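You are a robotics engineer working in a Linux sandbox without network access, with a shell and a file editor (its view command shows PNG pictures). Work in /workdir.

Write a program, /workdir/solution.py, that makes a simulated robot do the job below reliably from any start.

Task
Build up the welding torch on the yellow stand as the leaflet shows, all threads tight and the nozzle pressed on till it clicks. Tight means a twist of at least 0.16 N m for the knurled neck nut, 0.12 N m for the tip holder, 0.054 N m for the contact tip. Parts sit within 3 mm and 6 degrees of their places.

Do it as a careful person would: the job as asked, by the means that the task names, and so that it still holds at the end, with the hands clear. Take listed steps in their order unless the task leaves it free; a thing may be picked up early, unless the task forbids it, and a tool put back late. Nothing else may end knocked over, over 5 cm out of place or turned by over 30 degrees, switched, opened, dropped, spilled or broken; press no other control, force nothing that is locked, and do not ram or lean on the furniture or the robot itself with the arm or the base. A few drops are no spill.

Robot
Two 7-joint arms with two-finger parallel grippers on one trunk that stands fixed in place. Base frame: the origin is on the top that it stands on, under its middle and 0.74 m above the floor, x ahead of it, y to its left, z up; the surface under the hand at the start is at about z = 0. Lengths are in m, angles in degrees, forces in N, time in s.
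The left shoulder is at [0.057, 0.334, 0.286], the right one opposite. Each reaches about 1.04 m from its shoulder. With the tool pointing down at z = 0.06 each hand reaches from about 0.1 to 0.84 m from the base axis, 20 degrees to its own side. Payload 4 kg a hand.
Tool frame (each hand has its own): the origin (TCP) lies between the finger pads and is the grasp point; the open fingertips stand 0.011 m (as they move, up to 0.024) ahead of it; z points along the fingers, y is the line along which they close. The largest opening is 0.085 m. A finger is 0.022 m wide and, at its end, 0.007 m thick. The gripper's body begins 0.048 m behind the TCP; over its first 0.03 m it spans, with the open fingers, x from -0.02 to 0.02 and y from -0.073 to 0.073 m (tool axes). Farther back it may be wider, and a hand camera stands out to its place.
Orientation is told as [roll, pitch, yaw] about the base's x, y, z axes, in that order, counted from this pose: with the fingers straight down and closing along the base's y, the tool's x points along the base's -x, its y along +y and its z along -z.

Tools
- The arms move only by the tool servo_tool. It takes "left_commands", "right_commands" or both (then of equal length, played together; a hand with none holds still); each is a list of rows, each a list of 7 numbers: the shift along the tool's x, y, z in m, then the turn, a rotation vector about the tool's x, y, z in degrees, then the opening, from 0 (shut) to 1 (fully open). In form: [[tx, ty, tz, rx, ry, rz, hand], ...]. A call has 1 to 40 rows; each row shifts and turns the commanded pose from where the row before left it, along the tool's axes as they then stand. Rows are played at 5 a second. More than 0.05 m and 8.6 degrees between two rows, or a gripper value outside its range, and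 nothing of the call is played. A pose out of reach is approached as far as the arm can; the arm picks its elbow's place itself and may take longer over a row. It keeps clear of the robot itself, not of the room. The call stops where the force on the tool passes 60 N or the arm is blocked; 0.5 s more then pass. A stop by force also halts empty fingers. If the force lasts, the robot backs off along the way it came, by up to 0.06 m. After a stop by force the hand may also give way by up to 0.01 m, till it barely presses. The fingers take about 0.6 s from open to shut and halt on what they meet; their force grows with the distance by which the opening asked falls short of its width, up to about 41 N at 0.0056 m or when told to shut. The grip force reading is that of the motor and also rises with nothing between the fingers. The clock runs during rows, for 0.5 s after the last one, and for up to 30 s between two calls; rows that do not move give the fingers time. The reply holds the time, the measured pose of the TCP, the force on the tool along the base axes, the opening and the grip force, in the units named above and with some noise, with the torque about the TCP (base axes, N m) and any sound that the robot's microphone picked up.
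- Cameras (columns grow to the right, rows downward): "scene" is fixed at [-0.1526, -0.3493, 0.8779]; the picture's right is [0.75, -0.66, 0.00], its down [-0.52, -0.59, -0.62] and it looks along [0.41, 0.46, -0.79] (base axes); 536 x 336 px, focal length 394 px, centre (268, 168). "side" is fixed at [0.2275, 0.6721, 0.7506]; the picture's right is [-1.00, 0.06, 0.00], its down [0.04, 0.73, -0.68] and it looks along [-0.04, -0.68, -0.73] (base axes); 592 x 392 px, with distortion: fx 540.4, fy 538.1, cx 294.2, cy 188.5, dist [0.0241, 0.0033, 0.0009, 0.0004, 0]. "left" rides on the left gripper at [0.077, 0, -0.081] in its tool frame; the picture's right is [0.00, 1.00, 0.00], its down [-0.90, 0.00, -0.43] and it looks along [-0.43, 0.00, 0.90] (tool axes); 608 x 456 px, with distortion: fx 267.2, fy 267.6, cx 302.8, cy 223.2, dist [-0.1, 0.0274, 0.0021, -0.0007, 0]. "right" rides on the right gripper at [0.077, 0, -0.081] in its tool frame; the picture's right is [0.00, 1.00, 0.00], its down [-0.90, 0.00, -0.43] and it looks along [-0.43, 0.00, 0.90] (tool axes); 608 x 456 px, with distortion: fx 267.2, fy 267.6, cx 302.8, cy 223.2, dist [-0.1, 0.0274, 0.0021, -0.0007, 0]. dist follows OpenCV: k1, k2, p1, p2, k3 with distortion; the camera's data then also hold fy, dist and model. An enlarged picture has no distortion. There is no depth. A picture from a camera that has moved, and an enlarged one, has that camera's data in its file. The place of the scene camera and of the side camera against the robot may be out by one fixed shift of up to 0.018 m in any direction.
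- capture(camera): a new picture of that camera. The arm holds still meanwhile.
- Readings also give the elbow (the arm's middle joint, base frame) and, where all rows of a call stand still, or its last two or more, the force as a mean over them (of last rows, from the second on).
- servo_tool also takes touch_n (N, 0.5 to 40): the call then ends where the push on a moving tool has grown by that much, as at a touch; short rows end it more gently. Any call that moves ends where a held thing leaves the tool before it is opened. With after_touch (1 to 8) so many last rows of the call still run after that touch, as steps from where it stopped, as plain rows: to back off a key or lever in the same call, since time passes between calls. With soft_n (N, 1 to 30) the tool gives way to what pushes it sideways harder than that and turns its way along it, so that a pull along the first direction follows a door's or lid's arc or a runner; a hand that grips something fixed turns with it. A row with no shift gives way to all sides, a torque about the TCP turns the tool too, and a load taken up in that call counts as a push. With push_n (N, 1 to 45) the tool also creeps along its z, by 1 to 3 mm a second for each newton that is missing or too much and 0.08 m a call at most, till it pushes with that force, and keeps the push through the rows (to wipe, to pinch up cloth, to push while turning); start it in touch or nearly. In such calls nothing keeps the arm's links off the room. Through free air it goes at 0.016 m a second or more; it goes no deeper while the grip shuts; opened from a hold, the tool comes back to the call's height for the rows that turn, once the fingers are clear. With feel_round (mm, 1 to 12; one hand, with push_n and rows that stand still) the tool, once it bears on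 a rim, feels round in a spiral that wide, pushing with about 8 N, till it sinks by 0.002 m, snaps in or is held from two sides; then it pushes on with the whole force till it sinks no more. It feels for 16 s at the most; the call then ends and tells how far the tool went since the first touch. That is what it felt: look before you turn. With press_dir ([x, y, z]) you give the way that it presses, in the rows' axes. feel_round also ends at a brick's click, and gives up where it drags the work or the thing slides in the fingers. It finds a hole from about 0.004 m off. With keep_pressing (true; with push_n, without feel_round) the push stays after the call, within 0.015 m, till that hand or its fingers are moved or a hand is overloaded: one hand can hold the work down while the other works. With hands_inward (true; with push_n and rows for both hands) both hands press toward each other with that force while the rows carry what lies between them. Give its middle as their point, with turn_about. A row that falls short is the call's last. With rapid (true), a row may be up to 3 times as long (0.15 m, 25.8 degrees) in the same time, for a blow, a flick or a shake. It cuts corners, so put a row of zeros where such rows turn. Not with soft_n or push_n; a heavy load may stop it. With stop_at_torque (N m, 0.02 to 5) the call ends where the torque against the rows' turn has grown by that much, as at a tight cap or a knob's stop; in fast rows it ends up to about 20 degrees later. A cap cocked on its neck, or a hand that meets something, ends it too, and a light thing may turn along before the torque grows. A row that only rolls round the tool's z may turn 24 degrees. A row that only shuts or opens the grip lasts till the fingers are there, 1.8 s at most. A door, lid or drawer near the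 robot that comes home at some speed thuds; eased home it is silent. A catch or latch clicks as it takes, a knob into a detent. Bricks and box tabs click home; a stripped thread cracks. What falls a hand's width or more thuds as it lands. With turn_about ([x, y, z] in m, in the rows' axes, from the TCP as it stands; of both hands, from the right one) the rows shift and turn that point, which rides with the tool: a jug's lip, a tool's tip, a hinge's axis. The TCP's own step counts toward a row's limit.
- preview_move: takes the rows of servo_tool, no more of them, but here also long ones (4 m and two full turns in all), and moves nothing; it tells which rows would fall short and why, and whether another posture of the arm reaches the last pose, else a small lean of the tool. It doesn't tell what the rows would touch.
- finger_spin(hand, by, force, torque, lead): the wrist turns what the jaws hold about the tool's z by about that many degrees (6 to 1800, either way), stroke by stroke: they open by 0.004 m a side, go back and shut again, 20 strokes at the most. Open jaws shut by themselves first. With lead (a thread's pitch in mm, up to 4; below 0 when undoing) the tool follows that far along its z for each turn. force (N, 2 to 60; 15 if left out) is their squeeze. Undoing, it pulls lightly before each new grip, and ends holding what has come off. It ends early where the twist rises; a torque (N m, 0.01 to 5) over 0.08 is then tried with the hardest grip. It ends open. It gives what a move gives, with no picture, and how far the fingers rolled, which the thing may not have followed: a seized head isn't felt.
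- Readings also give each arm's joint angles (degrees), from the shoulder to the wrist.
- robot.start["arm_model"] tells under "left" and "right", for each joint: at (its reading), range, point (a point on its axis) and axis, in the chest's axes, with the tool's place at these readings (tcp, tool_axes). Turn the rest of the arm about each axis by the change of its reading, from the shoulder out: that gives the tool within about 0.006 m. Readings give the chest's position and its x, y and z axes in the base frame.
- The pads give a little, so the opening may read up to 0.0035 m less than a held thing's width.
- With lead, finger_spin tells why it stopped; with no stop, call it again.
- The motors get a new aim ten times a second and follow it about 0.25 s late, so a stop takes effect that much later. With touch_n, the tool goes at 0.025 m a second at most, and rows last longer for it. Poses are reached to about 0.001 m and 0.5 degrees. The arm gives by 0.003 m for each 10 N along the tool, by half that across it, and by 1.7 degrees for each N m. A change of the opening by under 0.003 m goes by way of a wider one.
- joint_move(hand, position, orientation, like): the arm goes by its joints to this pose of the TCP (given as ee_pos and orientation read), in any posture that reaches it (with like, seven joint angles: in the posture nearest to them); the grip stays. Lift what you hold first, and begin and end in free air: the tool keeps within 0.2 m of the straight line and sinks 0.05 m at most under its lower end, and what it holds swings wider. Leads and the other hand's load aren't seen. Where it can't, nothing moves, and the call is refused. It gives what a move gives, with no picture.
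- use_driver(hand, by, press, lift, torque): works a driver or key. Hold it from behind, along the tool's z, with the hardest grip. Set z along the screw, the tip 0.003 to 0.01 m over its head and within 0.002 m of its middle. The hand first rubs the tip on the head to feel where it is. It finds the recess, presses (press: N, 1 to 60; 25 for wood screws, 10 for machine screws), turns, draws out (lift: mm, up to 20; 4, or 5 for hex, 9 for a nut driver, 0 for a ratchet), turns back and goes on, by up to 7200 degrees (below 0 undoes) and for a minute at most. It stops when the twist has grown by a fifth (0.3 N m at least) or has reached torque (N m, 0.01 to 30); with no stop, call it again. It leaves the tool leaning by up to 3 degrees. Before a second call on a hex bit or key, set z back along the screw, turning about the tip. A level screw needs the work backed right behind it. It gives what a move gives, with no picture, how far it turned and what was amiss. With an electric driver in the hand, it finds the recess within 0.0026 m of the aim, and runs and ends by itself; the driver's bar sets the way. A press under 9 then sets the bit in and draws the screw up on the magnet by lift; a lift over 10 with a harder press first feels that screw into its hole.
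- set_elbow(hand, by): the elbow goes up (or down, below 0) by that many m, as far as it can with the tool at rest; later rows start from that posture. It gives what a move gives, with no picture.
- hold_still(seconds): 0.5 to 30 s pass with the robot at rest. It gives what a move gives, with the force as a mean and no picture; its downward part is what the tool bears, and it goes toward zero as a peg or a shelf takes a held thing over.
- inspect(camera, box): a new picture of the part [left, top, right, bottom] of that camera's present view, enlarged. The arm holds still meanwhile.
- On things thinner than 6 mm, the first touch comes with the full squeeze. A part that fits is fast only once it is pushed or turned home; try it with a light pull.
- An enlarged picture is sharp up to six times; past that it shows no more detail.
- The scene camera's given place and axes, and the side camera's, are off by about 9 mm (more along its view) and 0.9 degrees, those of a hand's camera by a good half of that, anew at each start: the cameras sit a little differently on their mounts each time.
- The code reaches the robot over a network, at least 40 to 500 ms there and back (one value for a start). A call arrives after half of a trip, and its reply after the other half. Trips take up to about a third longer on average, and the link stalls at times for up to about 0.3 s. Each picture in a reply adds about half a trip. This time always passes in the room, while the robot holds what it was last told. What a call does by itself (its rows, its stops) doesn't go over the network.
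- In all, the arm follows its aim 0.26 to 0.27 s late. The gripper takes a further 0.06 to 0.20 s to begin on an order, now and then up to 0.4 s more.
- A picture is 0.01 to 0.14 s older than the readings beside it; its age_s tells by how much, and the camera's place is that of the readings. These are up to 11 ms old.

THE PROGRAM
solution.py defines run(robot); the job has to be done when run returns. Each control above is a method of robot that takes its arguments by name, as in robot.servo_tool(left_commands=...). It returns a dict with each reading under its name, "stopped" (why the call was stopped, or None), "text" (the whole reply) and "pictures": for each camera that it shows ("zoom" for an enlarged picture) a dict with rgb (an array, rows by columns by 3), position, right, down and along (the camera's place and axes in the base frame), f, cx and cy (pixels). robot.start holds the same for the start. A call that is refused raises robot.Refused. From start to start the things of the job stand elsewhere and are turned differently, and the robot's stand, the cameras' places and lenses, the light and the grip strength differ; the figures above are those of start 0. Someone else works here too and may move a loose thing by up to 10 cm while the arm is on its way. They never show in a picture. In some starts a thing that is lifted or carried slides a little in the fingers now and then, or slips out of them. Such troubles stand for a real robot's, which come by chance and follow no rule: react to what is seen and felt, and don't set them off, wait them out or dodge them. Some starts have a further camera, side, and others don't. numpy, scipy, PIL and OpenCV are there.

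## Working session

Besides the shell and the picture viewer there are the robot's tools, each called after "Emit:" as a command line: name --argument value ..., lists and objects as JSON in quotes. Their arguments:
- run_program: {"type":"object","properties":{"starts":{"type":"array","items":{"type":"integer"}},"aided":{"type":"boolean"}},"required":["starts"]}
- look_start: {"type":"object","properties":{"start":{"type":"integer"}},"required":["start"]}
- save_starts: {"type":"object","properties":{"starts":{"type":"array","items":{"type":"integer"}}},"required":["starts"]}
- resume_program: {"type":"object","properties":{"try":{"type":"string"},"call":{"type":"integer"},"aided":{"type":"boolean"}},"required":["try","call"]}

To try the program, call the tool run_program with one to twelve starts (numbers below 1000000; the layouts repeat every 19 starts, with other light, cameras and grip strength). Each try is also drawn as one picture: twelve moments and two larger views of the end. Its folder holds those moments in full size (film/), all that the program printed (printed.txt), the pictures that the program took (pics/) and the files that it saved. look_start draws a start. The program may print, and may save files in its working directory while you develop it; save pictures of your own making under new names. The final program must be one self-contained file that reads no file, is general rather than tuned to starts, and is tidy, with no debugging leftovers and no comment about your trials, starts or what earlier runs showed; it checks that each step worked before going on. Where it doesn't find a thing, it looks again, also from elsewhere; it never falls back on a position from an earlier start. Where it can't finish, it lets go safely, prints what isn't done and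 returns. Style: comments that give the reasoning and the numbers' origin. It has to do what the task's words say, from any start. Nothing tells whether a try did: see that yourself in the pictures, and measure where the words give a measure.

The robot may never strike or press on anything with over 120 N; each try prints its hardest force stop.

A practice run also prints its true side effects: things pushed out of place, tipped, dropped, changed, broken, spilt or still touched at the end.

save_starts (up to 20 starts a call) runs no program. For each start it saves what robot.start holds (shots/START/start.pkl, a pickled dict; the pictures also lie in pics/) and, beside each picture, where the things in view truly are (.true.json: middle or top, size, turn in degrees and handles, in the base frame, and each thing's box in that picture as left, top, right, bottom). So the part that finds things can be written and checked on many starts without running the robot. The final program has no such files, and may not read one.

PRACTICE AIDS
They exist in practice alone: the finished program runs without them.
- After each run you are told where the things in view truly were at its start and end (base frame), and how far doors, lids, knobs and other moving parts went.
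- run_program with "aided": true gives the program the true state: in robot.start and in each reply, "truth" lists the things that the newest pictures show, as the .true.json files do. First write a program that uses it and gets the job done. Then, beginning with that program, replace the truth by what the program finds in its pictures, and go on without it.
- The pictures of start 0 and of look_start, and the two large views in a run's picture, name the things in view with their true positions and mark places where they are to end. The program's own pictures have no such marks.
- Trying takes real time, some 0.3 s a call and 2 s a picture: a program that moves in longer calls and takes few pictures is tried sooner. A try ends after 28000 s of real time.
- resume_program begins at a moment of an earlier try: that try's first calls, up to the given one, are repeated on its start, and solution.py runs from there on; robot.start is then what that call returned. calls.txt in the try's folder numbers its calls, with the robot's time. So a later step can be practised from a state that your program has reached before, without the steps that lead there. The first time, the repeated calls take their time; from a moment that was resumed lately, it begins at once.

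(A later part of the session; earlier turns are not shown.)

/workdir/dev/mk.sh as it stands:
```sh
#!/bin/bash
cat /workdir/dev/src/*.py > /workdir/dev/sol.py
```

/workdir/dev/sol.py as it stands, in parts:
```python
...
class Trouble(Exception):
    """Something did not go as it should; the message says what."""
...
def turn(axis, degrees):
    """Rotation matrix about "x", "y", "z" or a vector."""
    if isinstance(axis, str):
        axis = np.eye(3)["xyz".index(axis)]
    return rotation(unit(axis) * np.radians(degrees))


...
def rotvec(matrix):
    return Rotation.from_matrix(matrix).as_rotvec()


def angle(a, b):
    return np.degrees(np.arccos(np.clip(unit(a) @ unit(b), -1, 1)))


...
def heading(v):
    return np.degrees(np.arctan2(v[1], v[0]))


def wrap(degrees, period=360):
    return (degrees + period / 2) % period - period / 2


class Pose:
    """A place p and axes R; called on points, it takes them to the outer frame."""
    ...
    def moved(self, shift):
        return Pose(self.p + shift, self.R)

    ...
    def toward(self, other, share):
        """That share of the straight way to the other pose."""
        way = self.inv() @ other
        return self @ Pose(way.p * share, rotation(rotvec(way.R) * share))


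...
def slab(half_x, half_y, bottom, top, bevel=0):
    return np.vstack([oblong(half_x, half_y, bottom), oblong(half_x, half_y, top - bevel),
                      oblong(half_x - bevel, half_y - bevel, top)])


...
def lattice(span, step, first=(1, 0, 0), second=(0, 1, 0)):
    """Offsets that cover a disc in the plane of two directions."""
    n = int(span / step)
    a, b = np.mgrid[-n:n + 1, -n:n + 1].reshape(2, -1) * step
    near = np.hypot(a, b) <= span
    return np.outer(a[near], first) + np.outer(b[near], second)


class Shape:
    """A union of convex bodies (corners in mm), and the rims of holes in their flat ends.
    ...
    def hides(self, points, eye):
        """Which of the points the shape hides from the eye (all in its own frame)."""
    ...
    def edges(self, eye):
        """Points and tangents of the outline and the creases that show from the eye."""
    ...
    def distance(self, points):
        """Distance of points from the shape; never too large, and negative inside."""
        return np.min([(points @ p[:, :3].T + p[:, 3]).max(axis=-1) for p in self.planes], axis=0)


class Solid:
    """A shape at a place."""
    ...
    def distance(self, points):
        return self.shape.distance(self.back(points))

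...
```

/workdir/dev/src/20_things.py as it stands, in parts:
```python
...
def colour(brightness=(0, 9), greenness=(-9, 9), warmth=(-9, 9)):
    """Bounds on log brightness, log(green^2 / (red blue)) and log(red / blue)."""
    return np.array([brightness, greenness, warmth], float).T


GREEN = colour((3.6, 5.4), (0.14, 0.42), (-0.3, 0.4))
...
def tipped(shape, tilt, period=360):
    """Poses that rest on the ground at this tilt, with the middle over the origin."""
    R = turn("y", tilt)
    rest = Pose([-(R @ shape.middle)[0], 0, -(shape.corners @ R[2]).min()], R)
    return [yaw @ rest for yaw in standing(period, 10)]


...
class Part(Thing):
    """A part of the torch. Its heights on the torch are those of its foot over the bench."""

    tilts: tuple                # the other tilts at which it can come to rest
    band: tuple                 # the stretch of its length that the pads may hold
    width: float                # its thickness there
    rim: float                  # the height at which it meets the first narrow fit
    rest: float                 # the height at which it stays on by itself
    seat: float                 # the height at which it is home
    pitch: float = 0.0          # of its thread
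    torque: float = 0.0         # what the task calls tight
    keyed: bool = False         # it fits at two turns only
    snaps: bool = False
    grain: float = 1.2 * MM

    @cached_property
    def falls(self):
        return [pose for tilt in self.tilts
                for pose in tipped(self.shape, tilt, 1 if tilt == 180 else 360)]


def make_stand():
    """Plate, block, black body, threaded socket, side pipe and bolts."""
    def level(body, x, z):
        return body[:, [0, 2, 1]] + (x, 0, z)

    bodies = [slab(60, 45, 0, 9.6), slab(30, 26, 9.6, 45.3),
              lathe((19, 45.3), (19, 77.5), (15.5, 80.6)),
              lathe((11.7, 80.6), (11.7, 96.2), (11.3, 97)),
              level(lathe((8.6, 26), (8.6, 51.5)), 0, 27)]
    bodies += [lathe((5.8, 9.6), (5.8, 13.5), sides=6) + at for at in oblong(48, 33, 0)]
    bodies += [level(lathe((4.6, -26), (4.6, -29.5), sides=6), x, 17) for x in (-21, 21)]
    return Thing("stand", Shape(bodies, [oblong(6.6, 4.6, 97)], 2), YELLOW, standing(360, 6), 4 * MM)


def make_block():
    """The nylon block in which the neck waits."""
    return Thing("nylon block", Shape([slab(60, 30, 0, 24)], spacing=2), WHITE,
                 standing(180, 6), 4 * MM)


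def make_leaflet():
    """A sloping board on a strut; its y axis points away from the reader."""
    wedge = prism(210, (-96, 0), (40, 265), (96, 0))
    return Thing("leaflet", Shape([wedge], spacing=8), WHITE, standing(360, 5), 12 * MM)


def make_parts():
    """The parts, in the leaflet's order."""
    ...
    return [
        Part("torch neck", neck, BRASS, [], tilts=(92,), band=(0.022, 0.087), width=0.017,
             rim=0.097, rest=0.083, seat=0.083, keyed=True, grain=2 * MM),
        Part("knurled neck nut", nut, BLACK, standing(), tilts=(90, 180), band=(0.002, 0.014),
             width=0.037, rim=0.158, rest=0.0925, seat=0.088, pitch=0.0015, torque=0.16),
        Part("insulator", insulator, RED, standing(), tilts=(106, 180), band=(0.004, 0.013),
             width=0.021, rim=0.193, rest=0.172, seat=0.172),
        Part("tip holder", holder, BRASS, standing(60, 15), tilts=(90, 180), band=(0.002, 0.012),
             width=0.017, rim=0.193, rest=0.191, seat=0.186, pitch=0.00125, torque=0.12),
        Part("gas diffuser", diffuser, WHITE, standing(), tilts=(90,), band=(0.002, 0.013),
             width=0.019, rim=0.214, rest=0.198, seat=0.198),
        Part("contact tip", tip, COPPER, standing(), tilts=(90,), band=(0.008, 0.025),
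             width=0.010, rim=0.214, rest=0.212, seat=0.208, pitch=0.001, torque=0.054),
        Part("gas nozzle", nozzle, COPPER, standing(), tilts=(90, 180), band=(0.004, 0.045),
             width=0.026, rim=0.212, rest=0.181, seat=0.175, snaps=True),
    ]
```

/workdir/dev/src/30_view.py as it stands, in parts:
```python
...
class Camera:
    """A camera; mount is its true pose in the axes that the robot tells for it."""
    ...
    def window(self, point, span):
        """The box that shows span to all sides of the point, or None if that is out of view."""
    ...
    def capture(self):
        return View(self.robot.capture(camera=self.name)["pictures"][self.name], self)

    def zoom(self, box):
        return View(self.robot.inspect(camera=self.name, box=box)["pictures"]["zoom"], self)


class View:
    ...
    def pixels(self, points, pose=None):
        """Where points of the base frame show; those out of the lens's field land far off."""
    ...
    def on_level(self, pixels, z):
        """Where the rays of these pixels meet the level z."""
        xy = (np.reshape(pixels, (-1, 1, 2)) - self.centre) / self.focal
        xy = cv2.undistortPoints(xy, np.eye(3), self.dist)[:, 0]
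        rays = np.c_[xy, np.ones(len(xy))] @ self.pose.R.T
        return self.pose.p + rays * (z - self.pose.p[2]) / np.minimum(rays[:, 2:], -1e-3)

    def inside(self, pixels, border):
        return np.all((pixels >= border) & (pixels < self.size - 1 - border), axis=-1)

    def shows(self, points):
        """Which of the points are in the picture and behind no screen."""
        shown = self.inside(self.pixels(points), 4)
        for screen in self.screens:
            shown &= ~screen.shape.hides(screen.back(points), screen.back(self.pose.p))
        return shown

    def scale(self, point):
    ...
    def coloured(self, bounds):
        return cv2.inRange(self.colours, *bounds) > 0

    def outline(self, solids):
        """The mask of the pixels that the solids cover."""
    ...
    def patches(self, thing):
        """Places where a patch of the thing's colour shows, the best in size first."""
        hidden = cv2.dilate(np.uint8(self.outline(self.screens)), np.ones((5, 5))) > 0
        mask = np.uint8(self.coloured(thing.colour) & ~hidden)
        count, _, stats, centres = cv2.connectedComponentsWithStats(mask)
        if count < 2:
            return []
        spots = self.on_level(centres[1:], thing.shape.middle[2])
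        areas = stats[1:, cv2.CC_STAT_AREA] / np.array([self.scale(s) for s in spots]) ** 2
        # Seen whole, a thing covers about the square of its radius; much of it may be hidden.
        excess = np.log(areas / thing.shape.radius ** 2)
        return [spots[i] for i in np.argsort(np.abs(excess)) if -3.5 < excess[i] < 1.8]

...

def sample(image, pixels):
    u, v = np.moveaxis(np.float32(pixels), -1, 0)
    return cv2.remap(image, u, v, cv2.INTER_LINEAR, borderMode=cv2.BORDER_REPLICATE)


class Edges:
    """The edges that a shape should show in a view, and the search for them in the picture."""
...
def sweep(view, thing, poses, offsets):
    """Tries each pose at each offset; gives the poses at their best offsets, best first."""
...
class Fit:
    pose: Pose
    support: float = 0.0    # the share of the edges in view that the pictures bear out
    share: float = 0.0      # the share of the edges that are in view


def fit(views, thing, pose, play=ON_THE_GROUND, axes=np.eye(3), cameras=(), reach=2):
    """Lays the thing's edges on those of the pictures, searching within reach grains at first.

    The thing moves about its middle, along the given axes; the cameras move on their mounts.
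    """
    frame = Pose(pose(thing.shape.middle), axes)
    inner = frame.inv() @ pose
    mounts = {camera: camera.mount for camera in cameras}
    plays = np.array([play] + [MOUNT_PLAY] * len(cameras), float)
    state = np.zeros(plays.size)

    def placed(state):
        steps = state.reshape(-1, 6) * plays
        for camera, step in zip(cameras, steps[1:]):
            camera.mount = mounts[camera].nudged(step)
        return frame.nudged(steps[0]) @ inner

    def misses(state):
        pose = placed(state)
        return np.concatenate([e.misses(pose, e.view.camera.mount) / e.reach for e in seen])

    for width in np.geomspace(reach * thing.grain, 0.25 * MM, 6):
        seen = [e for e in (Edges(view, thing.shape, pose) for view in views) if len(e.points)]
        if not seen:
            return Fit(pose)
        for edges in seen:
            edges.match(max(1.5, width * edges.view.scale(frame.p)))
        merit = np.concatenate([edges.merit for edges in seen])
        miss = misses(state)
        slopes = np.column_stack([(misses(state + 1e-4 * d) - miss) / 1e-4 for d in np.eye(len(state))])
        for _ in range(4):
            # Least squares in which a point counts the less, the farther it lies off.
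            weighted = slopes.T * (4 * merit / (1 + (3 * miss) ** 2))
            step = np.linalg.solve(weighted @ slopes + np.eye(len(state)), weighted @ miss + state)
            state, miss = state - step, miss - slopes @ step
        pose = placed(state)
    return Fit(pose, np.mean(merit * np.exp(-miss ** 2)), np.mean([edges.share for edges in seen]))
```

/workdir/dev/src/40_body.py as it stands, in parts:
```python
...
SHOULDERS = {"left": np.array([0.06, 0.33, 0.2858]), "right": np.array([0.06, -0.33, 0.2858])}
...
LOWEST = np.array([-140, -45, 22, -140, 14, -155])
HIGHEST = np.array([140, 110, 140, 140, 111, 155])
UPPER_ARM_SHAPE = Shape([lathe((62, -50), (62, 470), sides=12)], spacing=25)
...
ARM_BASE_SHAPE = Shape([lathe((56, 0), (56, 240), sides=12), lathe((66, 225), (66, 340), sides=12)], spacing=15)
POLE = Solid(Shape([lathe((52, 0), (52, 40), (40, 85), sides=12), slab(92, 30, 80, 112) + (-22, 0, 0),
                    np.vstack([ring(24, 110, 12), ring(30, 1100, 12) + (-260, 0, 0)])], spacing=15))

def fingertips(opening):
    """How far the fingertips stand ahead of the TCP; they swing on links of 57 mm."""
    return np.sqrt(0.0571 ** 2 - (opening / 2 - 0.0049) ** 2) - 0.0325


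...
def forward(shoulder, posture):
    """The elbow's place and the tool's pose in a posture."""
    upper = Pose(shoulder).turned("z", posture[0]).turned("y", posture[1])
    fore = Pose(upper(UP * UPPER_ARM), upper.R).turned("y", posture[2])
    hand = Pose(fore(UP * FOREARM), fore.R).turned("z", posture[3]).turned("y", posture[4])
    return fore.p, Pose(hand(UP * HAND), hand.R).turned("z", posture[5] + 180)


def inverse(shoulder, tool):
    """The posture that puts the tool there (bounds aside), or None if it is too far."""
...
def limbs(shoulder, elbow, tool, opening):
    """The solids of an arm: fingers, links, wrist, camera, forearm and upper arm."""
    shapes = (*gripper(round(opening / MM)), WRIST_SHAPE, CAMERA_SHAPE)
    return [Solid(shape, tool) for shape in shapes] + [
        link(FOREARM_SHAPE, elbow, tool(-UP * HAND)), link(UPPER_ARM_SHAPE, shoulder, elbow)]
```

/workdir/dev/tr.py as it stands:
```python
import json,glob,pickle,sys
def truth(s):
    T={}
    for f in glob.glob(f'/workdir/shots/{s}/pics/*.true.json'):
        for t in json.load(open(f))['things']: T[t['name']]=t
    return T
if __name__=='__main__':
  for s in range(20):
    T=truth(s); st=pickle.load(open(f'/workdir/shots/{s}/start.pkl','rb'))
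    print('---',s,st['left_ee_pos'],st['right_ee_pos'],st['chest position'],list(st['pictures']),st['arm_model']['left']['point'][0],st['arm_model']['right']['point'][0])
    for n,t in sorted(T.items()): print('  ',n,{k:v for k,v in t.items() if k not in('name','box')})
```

```bash
cd /workdir/dev; python3 -c "
from tr import *
import numpy as np
for s in range(19):
  for k in (s,s+19):
    st=pickle.load(open(f'/workdir/shots/{k}/start.pkl','rb')); T=truth(k)
    print(k,*[str(np.int32(st[n+'_joint angles']).tolist())+str(np.round(st[n+'_elbow'],2).tolist()) for n in ('left','right')],T.get('contact tip',{}).get('centre'),'side' in st['pictures'])
print(st['arm_model']['left']['range'])
"
```

```text
0 [-36, 22, -79, 84, 21, 90, 137][0.18, 0.43, 0.68] [-25, 18, -62, 86, 16, 84, 142][0.17, -0.39, 0.69] [0.191, -0.076, 0.026] True
19 [1, 10, -23, 87, 4, 82, 155][0.13, 0.33, 0.7] [0, 18, -36, 79, 10, 86, 143][0.19, -0.33, 0.69] [0.191, -0.076, 0.026] True
1 [48, 37, 9, 40, -5, 102, 137][0.23, 0.14, 0.62] [-11, 21, 31, 78, -11, 83, -137][0.21, -0.37, 0.67] [0.18, -0.51, 0.016] True
20 [49, 37, 6, 56, -3, 85, 135][0.23, 0.14, 0.62] [21, 7, 50, 92, -6, 82, -149][0.12, -0.31, 0.7] [0.18, -0.51, 0.016] True
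2 [7, 20, -29, 84, 10, 77, 142][0.2, 0.32, 0.68] [-33, 20, -73, 88, 19, 85, 139][0.17, -0.42, 0.68] [0.445, -0.145, 0.026] True
21 [0, 18, -36, 84, 10, 80, 143][0.19, 0.34, 0.69] [-46, 37, -87, 91, 37, 87, 137][0.23, -0.52, 0.62] [0.445, -0.145, 0.026] True
3 [37, 43, 3, 38, -2, 97, 144][0.29, 0.16, 0.59] [25, 13, 59, 81, -11, 91, -146][0.16, -0.29, 0.69] [0.255, -0.542, 0.016] True
22 [30, 26, -11, 58, 5, 95, 139][0.22, 0.24, 0.66] [16, 30, 56, 76, -24, 85, -142][0.27, -0.28, 0.64] [0.255, -0.542, 0.016] True
4 [34, 30, -11, 54, 6, 95, 136][0.24, 0.22, 0.65] [28, 16, 63, 83, -14, 88, -145][0.17, -0.28, 0.69] [0.319, -0.131, 0.016] True
23 [35, 50, -20, 34, 15, 96, 133][0.33, 0.15, 0.56] [-9, 16, 30, 90, -8, 75, -138][0.18, -0.36, 0.69] [0.319, -0.131, 0.016] True
5 [23, 13, -20, 86, 4, 81, 136][0.15, 0.3, 0.7] [-47, 20, -86, 87, 20, 90, 141][0.15, -0.44, 0.68] [0.736, -0.191, 0.016] True
24 [22, 36, -17, 50, 10, 93, 143][0.29, 0.24, 0.63] [112, -29, 66, 97, 27, 95, 134][0.15, -0.52, 0.65] [0.736, -0.191, 0.016] True
6 [21, 45, -35, 50, 24, 90, 131][0.34, 0.23, 0.58] [-13, 17, 27, 90, -8, 74, -138][0.18, -0.37, 0.69] [0.343, -0.276, 0.016] True
25 [29, 43, -19, 44, 13, 92, 137][0.32, 0.19, 0.59] [-21, 15, 21, 85, -5, 80, -136][0.17, -0.38, 0.69] [0.343, -0.276, 0.016] True
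7 [32, 27, -9, 55, 4, 97, 139][0.23, 0.23, 0.66] [92, -24, 60, 99, 20, 93, 146][0.08, -0.5, 0.67] [0.247, -0.233, 0.016] True
26 [20, 36, -21, 52, 12, 92, 142][0.3, 0.25, 0.63] [110, -32, 64, 102, 29, 92, 132][0.15, -0.53, 0.64] [0.247, -0.233, 0.016] True
8 [21, 23, -19, 64, 7, 93, 141][0.21, 0.28, 0.67] [119, -31, 73, 101, 30, 88, 130][0.18, -0.51, 0.64] [0.608, -0.004, 0.016] True
27 [7, 23, -33, 86, 13, 74, 138][0.22, 0.32, 0.68] [-40, 34, -83, 83, 34, 92, 139][0.23, -0.49, 0.64] [0.608, -0.004, 0.016] True
9 [22, 24, -20, 62, 8, 94, 139][0.22, 0.27, 0.67] [11, 26, 51, 76, -20, 86, -142][0.25, -0.3, 0.66] [0.852, -0.067, 0.005] True
28 [27, 12, -14, 82, 3, 85, 138][0.14, 0.29, 0.7] [110, -32, 64, 101, 28, 93, 132][0.14, -0.53, 0.64] [0.852, -0.067, 0.005] True
10 [21, 22, -17, 73, 6, 85, 142][0.21, 0.28, 0.68] [-42, 31, -82, 82, 31, 92, 143][0.21, -0.48, 0.65] [0.512, -0.051, 0.005] True
29 [21, 37, -21, 54, 12, 90, 141][0.3, 0.25, 0.62] [119, -29, 73, 97, 28, 91, 132][0.17, -0.5, 0.65] [0.512, -0.051, 0.005] True
11 [28, 12, -13, 86, 3, 81, 137][0.14, 0.29, 0.7] [-31, 17, -67, 83, 15, 89, 144][0.15, -0.4, 0.69] [0.633, -0.064, 0.016] True
30 [26, 11, -16, 80, 3, 88, 137][0.14, 0.3, 0.7] [-32, 33, -73, 84, 32, 85, 139][0.25, -0.46, 0.64] [0.633, -0.064, 0.016] True
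12 [37, 34, -13, 44, 7, 101, 133][0.25, 0.2, 0.63] [9, 8, 41, 89, -5, 84, -147][0.13, -0.32, 0.7] [0.167, -0.3, 0.016] True
31 [34, 48, -15, 37, 11, 94, 135][0.32, 0.16, 0.57] [-12, 14, 27, 87, -6, 79, -139][0.16, -0.36, 0.69] [0.167, -0.3, 0.016] True
13 [28, 25, -12, 64, 5, 90, 140][0.22, 0.25, 0.67] [22, 20, 57, 81, -17, 86, -145][0.2, -0.28, 0.68] [0.825, -0.078, 0.016] True
32 [25, 39, -18, 49, 11, 92, 141][0.3, 0.22, 0.61] [115, -30, 72, 102, 28, 87, 133][0.16, -0.51, 0.65] [0.825, -0.078, 0.016] True
14 [23, 22, -15, 65, 5, 93, 142][0.21, 0.27, 0.68] [-32, 26, -62, 85, 23, 82, 148][0.21, -0.43, 0.67] [0.864, -0.201, 0.016] True
33 [21, 23, -18, 63, 7, 94, 141][0.22, 0.28, 0.67] [-44, 32, -78, 91, 31, 82, 142][0.21, -0.49, 0.65] [0.864, -0.201, 0.016] True
15 [-27, 24, -57, 80, 20, 85, 150][0.21, 0.42, 0.67] [21, 9, -18, 81, 3, 89, 139][0.13, -0.31, 0.7] [0.114, -0.167, 0.016] True
34 [37, 21, 61, 80, -18, 89, -157][0.19, 0.24, 0.67] [26, 12, -15, 88, 3, 79, 137][0.14, -0.29, 0.7] [0.114, -0.167, 0.016] True
16 [44, 34, 3, 44, -1, 101, 138][0.23, 0.17, 0.63] [0, 7, 32, 96, -4, 76, -146][0.12, -0.34, 0.7] [0.2, -0.345, 0.016] True
35 [46, 37, 4, 37, -2, 104, 135][0.24, 0.15, 0.62] [0, 7, 32, 94, -3, 79, -146][0.11, -0.34, 0.71] [0.2, -0.345, 0.016] True
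17 [29, 25, 52, 87, -20, 77, -155][0.23, 0.25, 0.66] [47, 18, 3, 74, -1, 87, 136][0.15, -0.24, 0.69] [0.417, 0.043, 0.016] True
36 [36, 18, 64, 96, -16, 76, -148][0.18, 0.26, 0.69] [35, 17, -8, 89, 2, 73, 135][0.16, -0.26, 0.69] [0.417, 0.043, 0.016] True
18 [17, 22, -20, 78, 7, 80, 141][0.21, 0.29, 0.68] [111, -32, 65, 101, 29, 92, 132][0.15, -0.53, 0.65] [0.918, -0.027, 0.016] True
37 [13, 19, -22, 80, 7, 81, 144][0.2, 0.3, 0.68] [119, -28, 74, 95, 27, 92, 133][0.17, -0.5, 0.66] [0.918, -0.027, 0.016] True
[[-175.0, 175.0], [-126.0, 126.0], [-175.0, 175.0], [2.0, 145.0], [-175.0, 175.0], [-117.0, 117.0], [-175.0, 175.0]]
```

```bash
cd /workdir/dev/src; cat > 50_arm.py <<'EOF'

# ---------------------------------------------------------------- the arms

WIDEST = 0.085
# Lengths of a row. A stop takes effect 0.26 s late and the arm gives 1 mm for 2 N, so a touch
# comes out about 13 N harder than asked when wary, and 4 N harder when feeling.
BRISK, WARY, FEELING = 0.035, 0.005, 0.0015
ROW_TURN = 8.4


class HandCamera(Camera):
    def __init__(self, robot, arm):
        super().__init__(robot, arm.name)
        self.arm, self.on_tool = arm, arm.tool.inv() @ self.first.told

    def told(self):
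        return self.arm.tool @ self.on_tool


class Arm:
    """An arm's readings and moves; load is the solid that it holds, in the tool frame."""

    def __init__(self, robot, name):
        self.robot, self.name, self.shoulder = robot, name, SHOULDERS[name]
        self.side = 1 if name == "right" else -1
        # In this posture it waits, out of the way, with its camera high over the bench.
        self.lookout = np.array([8 * self.side, -10, 85, 0, 85, 0])
        self.opening, self.load = WIDEST, None
        self.read(robot.start)
        self.camera = HandCamera(robot, self)

    def read(self, reply):
        def own(key):
            return np.array(reply[f"{self.name}_{key}"])

        turned = Rotation.from_euler("xyz", own("orientation"), degrees=True).as_matrix()
        self.tool = Pose(own("ee_pos"), turned @ FINGERS_DOWN)
        self.elbow, self.width, self.heard = own("elbow"), float(own("width")), reply.get("heard")
        return reply["stopped"]

    @property
    def solids(self):
        return limbs(self.shoulder, self.elbow, self.tool, self.width)

    def is_at(self, pose, distance=0.005, degrees=3):
        way = self.tool.inv() @ pose
        return norm(way.p) < distance and norm(rotvec(way.R)) < np.radians(degrees)

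    def follow(self, poses, step=BRISK, opening=None, **stops):
        """Sets the fingers if asked, then goes through the poses; tells if a stop ended that.

        The rows count from the measured pose, so each move mends the error of the one before.
        """
        ways = [] if opening is None else [Pose()]
        self.opening = self.opening if opening is None else opening
        for a, b in itertools.pairwise([self.tool, *poses]):
            count = int(max(norm(b.p - a.p) / step, np.degrees(norm(rotvec(a.R.T @ b.R))) / ROW_TURN))
            stations = [a.toward(b, share) for share in np.linspace(0, 1, count + 2)]
            ways += [c.inv() @ d for c, d in itertools.pairwise(stations)]
        ways.append(Pose())   # lets the arm settle
        rows = [np.r_[way.p, np.degrees(rotvec(way.R)), self.opening / WIDEST].tolist() for way in ways]
        for first in range(0, len(rows), 40):
            commands = {f"{self.name}_commands": rows[first:first + 40]}
            stopped = self.read(self.robot.servo_tool(**commands, **stops))
            if self.load and self.width < 3 * MM:
                self.load = None
                raise Trouble("it slipped out of the fingers")
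            if stopped and not stops:
                raise Trouble(f"the {self.name} arm was stopped: {stopped}")
            if stopped:
                return True
        return False

    def go(self, poses, step=BRISK, opening=None, **stops):
        """Like follow, but the tool has to get there."""
        if self.follow(poses, step, opening, **stops):
            raise Trouble(f"the {self.name} hand touched something on its way")
        if not self.is_at(poses[-1]):
            raise Trouble(f"the {self.name} hand fell short of its aim")

    def set_fingers(self, opening):
        self.follow([], opening=opening)

    def rise(self, height):
        """Straight up, slowly while the fingers are among things."""
        self.follow([self.tool.moved(UP * height * share ** 2) for share in np.linspace(0.15, 1, 7)])

    def mind_elbow(self):
        """Raises the elbow again where it has drifted aside, since all plans have it up."""
        posture = inverse(self.shoulder, self.tool)
        if posture is not None and norm(self.elbow - forward(self.shoulder, posture)[0]) > 0.08:
            self.read(self.robot.set_elbow(hand=self.name, by=0.3))

    def unwind(self):
        """Goes to the lookout by the joints, which ends any winding of the arm."""
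        tool = forward(self.shoulder, self.lookout)[1]
        joints = np.insert(self.lookout * [self.side, 1, 1, -self.side, 1, -self.side], 2, 0)
        orientation = Rotation.from_matrix(tool.R @ FINGERS_DOWN).as_euler("xyz", degrees=True)
        for _ in range(3):
            try:
                self.read(self.robot.joint_move(hand=self.name, position=tool.p.tolist(),
                                                orientation=orientation.tolist(), like=joints.tolist()))
            except self.robot.Refused:
                self.read(self.robot.set_elbow(hand=self.name, by=0.3))
            if self.is_at(tool):
                return
        raise Trouble(f"the {self.name} arm does not get to its lookout")

EOF
cat > 60_bench.py <<'EOF'

# ---------------------------------------------------------------- finding things

BORNE_OUT = 0.55    # the support above which a fit is believed
NEAR = 0.015        # how far from its known place a thing may show before it counts as moved


class Bench:
    """What is known of the bench and the things on it, and the looking that keeps it true."""

    def __init__(self, robot, arms):
        self.arms = arms
        self.fixed = [Camera(robot, name) for name in ("scene", "side") if name in robot.start["pictures"]]
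        self.cameras = [arm.camera for arm in arms] + self.fixed
        self.stand, self.leaflet, self.block = make_stand(), make_leaflet(), make_block()
        self.parts = make_parts()
        self.outline = np.zeros((0, 2), np.float32)   # of the bench top, as far as it was seen

    def solids(self, but=None):
        """Everything but the arms."""
        things = [self.stand, self.leaflet, self.block, *self.parts]
        return TRUNK + [thing.solid for thing in things if thing.pose and thing is not but]

    def wall(self):
        """The wall rises from the edge of the bench that the stand's side pipe points to."""
        edge = ((self.outline - self.stand.pose.p[:2]) @ self.stand.pose.R[:2, 1]).max()
        return Solid(WALL_SHAPE, self.stand.pose @ Pose((0, edge, 0)))

    def inland(self, point):
        """How far inside the bench's edges the point lies."""
        return cv2.pointPolygonTest(self.outline, point[:2].tolist(), True)

    def ground(self, points):
        """The points let down on the bench, or on the plate or the block under them."""
        points = points * (1, 1, 0)
        for thing in (self.stand, self.block):
            if thing.pose:
                points[thing.solid.distance(points + UP * MM) < 0, 2] = thing.shape.bodies[0][:, 2].max()
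        return points

    def on_torch(self, height):
        return self.stand.pose.moved(UP * height)

    def torch(self):
        """The stand and the parts that are on it."""
        return [self.stand] + [part for part in self.parts if part.pose
                               and norm((part.pose.p - self.stand.pose.p)[:2]) < 0.012]

    def screens(self, camera, thing):
        """What may hide the thing from the camera."""
        arms = [solid for arm in self.arms for solid in arm.solids]
        eye = camera.told().p
        return self.solids(but=thing) + [solid for solid in arms if solid.distance(eye) > 0.01]

    def overlook(self, camera):
        """A whole picture; the large green areas in it add to the known bench top."""
        view = camera.capture()
        green = view.coloured(GREEN) & ~view.outline(self.screens(camera, None))
        green = cv2.morphologyEx(np.uint8(green), cv2.MORPH_OPEN, np.ones((7, 7)))
        for contour in cv2.findContours(green, cv2.RETR_EXTERNAL, cv2.CHAIN_APPROX_SIMPLE)[0]:
            if cv2.contourArea(contour) > 0.03 * green.size:
                corners = np.vstack([self.outline, view.on_level(contour, 0)[:, :2]])
                self.outline = cv2.convexHull(np.float32(corners))[:, 0]
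        return view

    def look(self, camera, thing, point, doubt):
        """An enlarged picture of the thing, whose middle is within doubt of the point; or None."""
        box = camera.window(point, thing.shape.radius + doubt)
        if box is None:
            return None
        view = camera.zoom(box)
        view.screens = [solid for solid in self.screens(camera, thing) if view.outline([solid]).any()]
        return view

    def recognise(self, view, thing, point, doubt):
        """The thing's pose, if the view shows it resting within doubt of the point."""
        if view is None:
            return None
        offsets, groups = point * (1, 1, 0) + lattice(doubt, thing.grain), [thing.rests]
        if isinstance(thing, Part):
            offsets, groups = self.ground(offsets), groups + thing.falls
        fits = [fit([view], thing, pose) for poses in groups if poses
                for pose in sweep(view, thing, poses, offsets)[:2]]
        best = max(fits, key=lambda found: found.merit)
        return best.pose if best.merit > BORNE_OUT else None

    def spot(self, camera, thing, point, doubt):
        """Looks for the thing near the point, and notes its pose if it is there."""
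        pose = self.recognise(self.look(camera, thing, point, doubt), thing, point, doubt)
        if pose and thing is self.block:
            # The block's holes are 14 mm deep and take the neck's plug lengthwise.
            self.parts[0].rests = [Pose(-UP * 0.014, pose.R)]
        thing.pose = pose or thing.pose
        return pose is not None

    def find(self, thing, views):
        """Looks for the thing wherever these whole pictures show a patch of its colour."""
        thing.pose, leads = None, []
        for view in views:
            view.screens = self.screens(view.camera, thing)
            leads += [(rank, view.camera, point, thing.shape.radius + 0.008)
                      for rank, point in view.patches(thing) if self.inland(point) > -0.02]
            if thing is self.parts[0] and self.block.pose:
                holes = self.block.pose([[-0.03, 0, 0.065], [0.03, 0, 0.065]])
                leads += [(0, view.camera, hole, NEAR) for hole in holes[view.shows(holes)]]
        leads.sort(key=lambda lead: lead[0])
        return any(self.spot(camera, thing, *place) for _, camera, *place in leads[:10])

    def watchers(self, thing, pose):
        """The cameras that would see the thing at that pose, the best placed first."""
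        def merit(camera):
            eye, middle = camera.told().p, pose(thing.shape.middle)
            points = pose(thing.shape.edges(pose.inv()(eye))[0])
            share = unscreened(points, eye, self.screens(camera, thing)).mean()
            return (share - 0.25) / norm(eye - middle) if camera.window(middle, 0) else 0

        merits = {camera: merit(camera) for camera in self.cameras}
        return sorted((camera for camera in merits if merits[camera] > 0), key=merits.get, reverse=True)

    def measure(self, part, poses, offsets, play, axes=np.eye(3)):
        """Fits a part that is off the ground; that takes two cameras, as one cannot tell depth."""
        middle, doubt = poses[0](part.shape.middle), norm(offsets, axis=1).max()
        views = [self.look(camera, part, middle, doubt) for camera in self.watchers(part, poses[0])[:2]]
        if not views:
            return None
        guesses = poses[:1] + sweep(views[0], part, poses, offsets)[:2]
        best = max((fit(views, part, pose, play, axes) for pose in guesses), key=lambda found: found.merit)
        return best.pose if best.merit > BORNE_OUT else None

    def measure_held(self, arm, part):
        """Between the pads a part can slide along the tool's x and z, and pivot about its y."""
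        middle = Pose(arm.tool(arm.load.pose(part.shape.middle)), arm.tool.R)
        inner = middle.inv() @ arm.tool @ arm.load.pose
        poses = [middle.turned("y", pivot) @ inner for pivot in sorted(range(-30, 31, 5), key=abs)]
        offsets = lattice(0.01, part.grain, arm.tool.R[:, 0], arm.tool.axis)
        pose = self.measure(part, poses, offsets, (3, 0.3, 3, 0.3, 8, 0.3), arm.tool.R)
        if pose:
            arm.load = Solid(part.shape, arm.tool.inv() @ pose)
        return pose is not None

    def measure_on_torch(self, part, pose):
        """Looks for the part at that pose on the torch, or caught somewhat higher."""
        offsets = np.outer(np.arange(-0.006, 0.03, MM), UP)
        return self.measure(part, [pose], offsets, (1, 1, 5, 1, 1, 5))

EOF
cat > 70_plan.py <<'EOF'

# ---------------------------------------------------------------- planning

# The gaps that fingers, links, wrist, camera, forearm, upper arm and load need, and those that
# leave no doubt. They grow with how loosely the place of each is known.
NEEDED = np.array([1.2, 4, 5, 5, 15, 15, 0]) * MM
WANTED = np.array([4.5, 20, 20, 20, 50, 50, 5]) * MM
ON_THE_WAY = 0.02   # added for brisk moves, which cut corners
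GAPE = 0.01         # how much wider than a part the fingers open


def cheapest(trials):
    """The least cost and its trial's result. A trial is a generator that yields its costs.

    Only the trial that is cheapest so far, or nearly, is carried on, so most are hardly begun.
    """
    heap = [(0, number, trial) for number, trial in enumerate(trials)]
    while heap:
        cost, number, trial = heapq.heappop(heap)
        try:
            cost += next(trial)
            while heap and cost < heap[0][0] * 1.2:
                cost += next(trial)
        except StopIteration as end:
            return cost, end.value
        if cost < np.inf:
            heapq.heappush(heap, (cost, number, trial))
    return np.inf, None


@cache
def grips(part):
    """The ways to hold the part across its y axis, as costs and tool poses in its frame."""
    tip, found = fingertips(part.width), []
    pad = np.array([(x, 0, z) for x in (-0.011, 0.011) for z in (tip - 0.038, tip)])
    axis = np.outer(np.arange(*part.band, 0.25 * MM), UP)
    for lean, above, beyond in itertools.product(range(-130, 131, 10), (0, 2, 5, 9, 16, 24, 36, 48),
                                                 (3.5, 7, 11, 14, 17)):
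        # The pad ends so many mm above the band's lower end, and so many beyond the part's axis.
        R = FINGERS_DOWN @ turn("y", lean)
        ahead, corners = 1 if lean <= 0 else -1, pad @ R.T
        grip = Pose([ahead * (beyond * MM - (ahead * corners[:, 0]).max()), 0,
                     part.band[0] + above * MM - corners[:, 2].min()], R)
        # The pad has to bear on a good length of the part even if the hand is 2 mm off.
        lines = grip.inv()(axis + np.array([[[-2 * MM, 0, 0]], [[2 * MM, 0, 0]]]))
        borne = np.all((lines > pad[0]) & (lines < pad[-1]) | [False, True, False], axis=2)
        length = borne.sum(axis=1).min() * 0.25 * MM
        if length >= 3 * MM:
            aside = abs(lines[borne][:, 0].mean()) / 0.011
            found.append(((lean / 30) ** 2 + np.log((part.band[1] - part.band[0]) / length)
                          + 0.5 * aside + 0.01 * above + 0.3, grip))
    return found


class Room:
    """The room that one arm has while the other waits at its lookout."""

    def __init__(self, arm, bench):
        other = next(each for each in bench.arms if each is not arm)
        waiting = limbs(other.shoulder, *forward(other.shoulder, other.lookout), other.opening)
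        self.arm, self.obstacles = arm, bench.solids() + waiting + [bench.wall()]
        self.lows, self.highs = np.array([(solid.low, solid.high) for solid in self.obstacles]).swapaxes(0, 1)
        self.own_base = np.array([solid is ARM_BASES[arm.name] for solid in self.obstacles])
        # Till some part is found, the hand keeps above the tallest: the neck in its block.
        self.floor = 0 if any(part.pose for part in bench.parts) else 0.125
        self.now = inverse(arm.shoulder, arm.tool)

    def posture(self, tool):
        posture = inverse(self.arm.shoulder, tool)
        if posture is not None and np.all((posture > LOWEST) & (posture < HIGHEST)):
            return posture
        return None

    def strain(self, posture, opening, load=None, spare=0):
        """0 for an easy posture, about 1 for each limit that it comes near, infinite past one."""
        if posture is None:
            return np.inf
        slack = np.minimum(posture - LOWEST, HIGHEST - posture)
        cost = np.sum(np.clip(1 - slack / 12, 0, 1) ** 2)
        elbow, tool = forward(self.arm.shoulder, posture)
        solids = limbs(self.arm.shoulder, elbow, tool, opening)
        if load:
            solids.append(Solid(load.shape, tool @ load.pose))
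        for solid, needed, wanted in zip(solids, NEEDED + spare, WANTED + spare):
            gap = min(wanted, solid.pose(solid.shape.corners)[:, 2].min() - self.floor)
            near = np.all((self.lows < solid.high + gap) & (self.highs > solid.low - gap), axis=1)
            if solid.shape is UPPER_ARM_SHAPE:
                near &= ~self.own_base
            for index in np.flatnonzero(near):
                gap = solid.gap(self.obstacles[index], gap) if gap >= needed else gap
            if gap < needed:
                return np.inf
            cost += ((wanted - gap) / (wanted - needed)) ** 2
        return cost

    def visit(self, tool, opening, lift):
        """A trial of coming straight down to that pose from lift above it."""
        posture = self.posture(tool)
        yield np.inf if posture is None else 0.05 + norm(posture - self.now) / 600
        yield self.strain(posture, opening)
        heights = np.arange(lift, 0, -0.012)
        for height in heights:
            yield self.strain(self.posture(tool.moved(UP * height)), opening) / len(heights)
        return tool

    def stations(self, a, b):
        """Postures from a to b, about a row apart."""
        start, end = (forward(self.arm.shoulder, posture)[1] for posture in (a, b))
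        count = int(max(norm(end.p - start.p) / (0.8 * BRISK), norm(b - a) / 7))
        return np.linspace(a, b, count + 2)[1:]

    def is_free(self, a, b, spare):
        return all(self.strain(posture, self.arm.opening, self.arm.load, spare) < np.inf
                   for posture in self.stations(a, b))

    def ladder(self, tool):
        """Ever freer postures over that pose: straight up as far as it goes, then drawn in."""
        rungs = [inverse(self.arm.shoulder, tool)]
        for height in np.arange(0.04, 0.33, 0.04):
            posture = self.posture(tool.moved(UP * height))
            if posture is None or not self.is_free(rungs[-1], posture, 0):
                break
            rungs.append(posture)
        drawn_in = np.r_[rungs[-1][0], self.arm.lookout[1:5], rungs[-1][5]]
        for posture in np.linspace(rungs[-1], drawn_in, 5)[1:]:
            if not self.is_free(rungs[-1], posture, ON_THE_WAY / 2):
                break
            rungs.append(posture)
        return rungs

    def route(self, tool):
        """The poses on the way to that one: up one ladder, across by the joints, down another."""
        up, down = self.ladder(self.arm.tool), self.ladder(tool)
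        for i, j in sorted(np.ndindex(len(up), len(down)), key=sum):
            if self.is_free(up[i], up[i], ON_THE_WAY) and self.is_free(up[i], down[j], ON_THE_WAY):
                return [forward(self.arm.shoulder, posture)[1]
                        for a, b in itertools.pairwise(up[:i + 1] + [up[i], down[j]] + down[j::-1])
                        for posture in self.stations(a, b)]
        raise Trouble(f"there is no free way for the {self.arm.name} arm")

    def viewpoint(self, point, distance, bearing, slant):
        """A pose whose camera looks at the point, from about that bearing and slant; or None."""
        sight = self.arm.camera.on_tool

        def trial(turned, slanted):
            yield 0.1 + (abs(turned) + abs(slanted)) / 60
            R = turn("z", bearing + turned) @ FINGERS_DOWN @ turn("y", angle(sight.axis, UP) - slant - slanted)
            tool = Pose(point - R @ sight(UP * distance), R)
            yield self.strain(self.posture(tool), self.arm.opening, spare=ON_THE_WAY)
            return tool

        return cheapest(itertools.starmap(trial, itertools.product(range(-30, 31, 15), range(-30, 31, 10))))[1]


def clearance(part):
    """How far over its place on the ground a part, or the hand that comes for it, is clear."""
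    return part.shape.high[2] + 0.025


def plan_pick(rooms, part, place, shunned):
    """The arm and tool pose to take the part so that it can be put at the place; or None."""
    opening = part.width + GAPE
    level = heading(part.pose.R[2].round(3))   # at this roll the fingers close level

    @cache
    def putting(room, grip, roll):
        return cheapest(room.visit(pose.turned("z", roll) @ grip, opening, place.lift)
                        for pose in place.poses)[0]

    def rolled(room, grip, roll):
        tool = part.pose.turned("z", roll) @ grip
        yield 0.01 + 3 * sum(norm(rotvec(tool.R.T @ R)) < 0.5 for arm, R in shunned if arm is room.arm)
        yield 3 if part.flats and abs(wrap(roll - 30, 60)) > 5 else 0
        yield from room.visit(tool, opening, clearance(part))
        yield putting(room, grip, roll) if part.keyed else 0
        return room.arm, tool

    def trial(room, cost, grip):
        yield cost
        cost, choice = cheapest(rolled(room, grip, level + roll) for roll in range(0, 360, 15))
        yield cost
        yield 0 if part.keyed else putting(room, grip, 0)
        return choice

    return cheapest(trial(room, *grip) for room in rooms for grip in grips(part))[1]


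def plan_strokes(rooms, part, lift):
    """The arm, the tool pose at which a stroke begins, and the arc that it can turn clockwise."""
    opening = part.width + GAPE
    stride = 4 if part.flats else 1   # strokes go in steps of 15 degrees, or from flat to flat

    def trial(room, cost, grip):
        yield cost + 1
        tools = [part.pose.turned("z", 30 - 15 * step) @ grip for step in range(24)]
        postures = [room.posture(tool) for tool in tools] * 2
        strains = [room.strain(posture, opening) for posture in postures[:24]] * 2

        def stroke(first, steps):
            span = slice(first, first + steps + 1)
            yield 20 / steps - 0.9 + max(strains[span])
            # Where a joint has to turn much faster than the tool, the elbow swings aside.
            yield np.inf if np.abs(np.diff(postures[span], axis=0)).max() > 24 else 0
            yield from (0 if each < np.inf else each for each in room.visit(tools[first], opening, lift))
            return room.arm, tools[first], 15 * steps

        cost, choice = cheapest(itertools.starmap(stroke, itertools.product(
            range(0, 24, stride), range(8 if part.flats else 3, 21, stride))))
        yield cost
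        return choice

    return cheapest(trial(room, *grip) for room in rooms for grip in grips(part))[1]

EOF
cd ..; python3 - <<'EOF'
import re
def sub(f,a,b):
    s=open('src/'+f).read(); assert a in s,(f,a); open('src/'+f,'w').write(s.replace(a,b))
sub('20_things.py','''        return [pose for tilt in self.tilts
                for pose in tipped(self.shape, tilt, 1 if tilt == 180 else 360)]''','''        return [tipped(self.shape, tilt, 360 if tilt < 180 else 60 if self.flats else 1)
                for tilt in self.tilts]''')
sub('20_things.py','''    snaps: bool = False
''','''    flats: bool = False         # the band is a hexagon, with flats across its x axis
    snaps: bool = False
''')
sub('20_things.py','pitch=0.00125, torque=0.12)','pitch=0.00125, torque=0.12, flats=True)')
sub('20_things.py','snaps=True)','snaps=True, grain=2 * MM)')
sub('20_things.py','''def make_stand():''','''WALL_SHAPE = Shape([slab(1500, 100, 0, 1500) + (0, 100, 0)], spacing=1000)


def make_stand():''')
sub('40_body.py','''

def fingertips''','''ARM_BASES = {name: Solid(ARM_BASE_SHAPE, Pose(at * (1, 1, 0))) for name, at in SHOULDERS.items()}
TRUNK = [POLE, *ARM_BASES.values()]


def fingertips''')
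sub('30_view.py','''        shown = self.inside(self.pixels(points), 4)
        for screen in self.screens:
            shown &= ~screen.shape.hides(screen.back(points), screen.back(self.pose.p))
        return shown
''','''        return self.inside(self.pixels(points), 4) & unscreened(points, self.pose.p, self.screens)
''')
sub('30_view.py','''def sample(image''','''def unscreened(points, eye, screens):
    shown = np.ones(len(points), bool)
    for screen in screens:
        shown &= ~screen.shape.hides(screen.back(points), screen.back(eye))
    return shown


def sample(image''')
sub('30_view.py','''"""Places where a patch of the thing's colour shows, the best in size first."""''','''"""The places where a patch of the thing's colour shows, each with its misfit in size."""''')
sub('30_view.py','''        return [spots[i] for i in np.argsort(np.abs(excess)) if -3.5 < excess[i] < 1.8]''','''        return [(abs(more - 0.5), spot) for more, spot in zip(excess, spots) if -3.5 < more < 1.8]''')
sub('30_view.py','''    support: float = 0.0    # the share of the edges in view that the pictures bear out
    share: float = 0.0      # the share of the edges that are in view
''','''    support: float = 0.0    # the share of the edges in view that the pictures bear out
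    share: float = 0.0      # the share of the edges that are in view
    tint: float = 0.0       # the share of its area in view that has the right colour

    @property
    def merit(self):
        return self.support * min(1, self.share / 0.3) * min(1, self.tint / 0.15)
''')
sub('30_view.py','cameras=(), reach=2):','cameras=(), seen_at=None):')
sub('30_view.py','''    """Lays the thing's edges on those of the pictures, searching within reach grains at first.

    The thing moves about its middle, along the given axes; the cameras move on their mounts.
''','''    """Lays the thing's edges on those of the pictures, searching ever more narrowly.

    The thing moves about its middle, along the given axes. The cameras named move on their
    mounts; since these are wrong at first, seen_at tells where each view shows the thing.
''')
sub('30_view.py','''np.geomspace(reach * thing.grain, 0.25 * MM, 6):
        seen = [e for e in (Edges(view, thing.shape, pose) for view in views) if len(e.points)]
''','''np.geomspace(2 * thing.grain, 0.25 * MM, 6):
        seen = [Edges(view, thing.shape, at) for view, at in zip(views, seen_at or [pose] * len(views))]
        seen, seen_at = [edges for edges in seen if len(edges.points)], None
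''')
sub('30_view.py','''    return Fit(pose, np.mean(merit * np.exp(-miss ** 2)), np.mean([edges.share for edges in seen]))''','''    view = seen[0].view
    area = view.outline([Solid(thing.shape, pose)])
    tint = view.coloured(thing.colour)[area].sum() / max(area.sum(), 1)
    return Fit(pose, np.mean(merit * np.exp(-miss ** 2)), max(edges.share for edges in seen), tint)''')
EOF
cat > ed.py <<'EOF'
import glob
def sub(a,b,n=1):
    fs=[f for f in sorted(glob.glob('/workdir/dev/src/*.py')) if a in open(f).read()]
    assert len(fs)==1,(fs,a); s=open(fs[0]).read(); assert s.count(a)==n,(s.count(a),a); open(fs[0],'w').write(s.replace(a,b))
EOF
```

```text
(no output)
```

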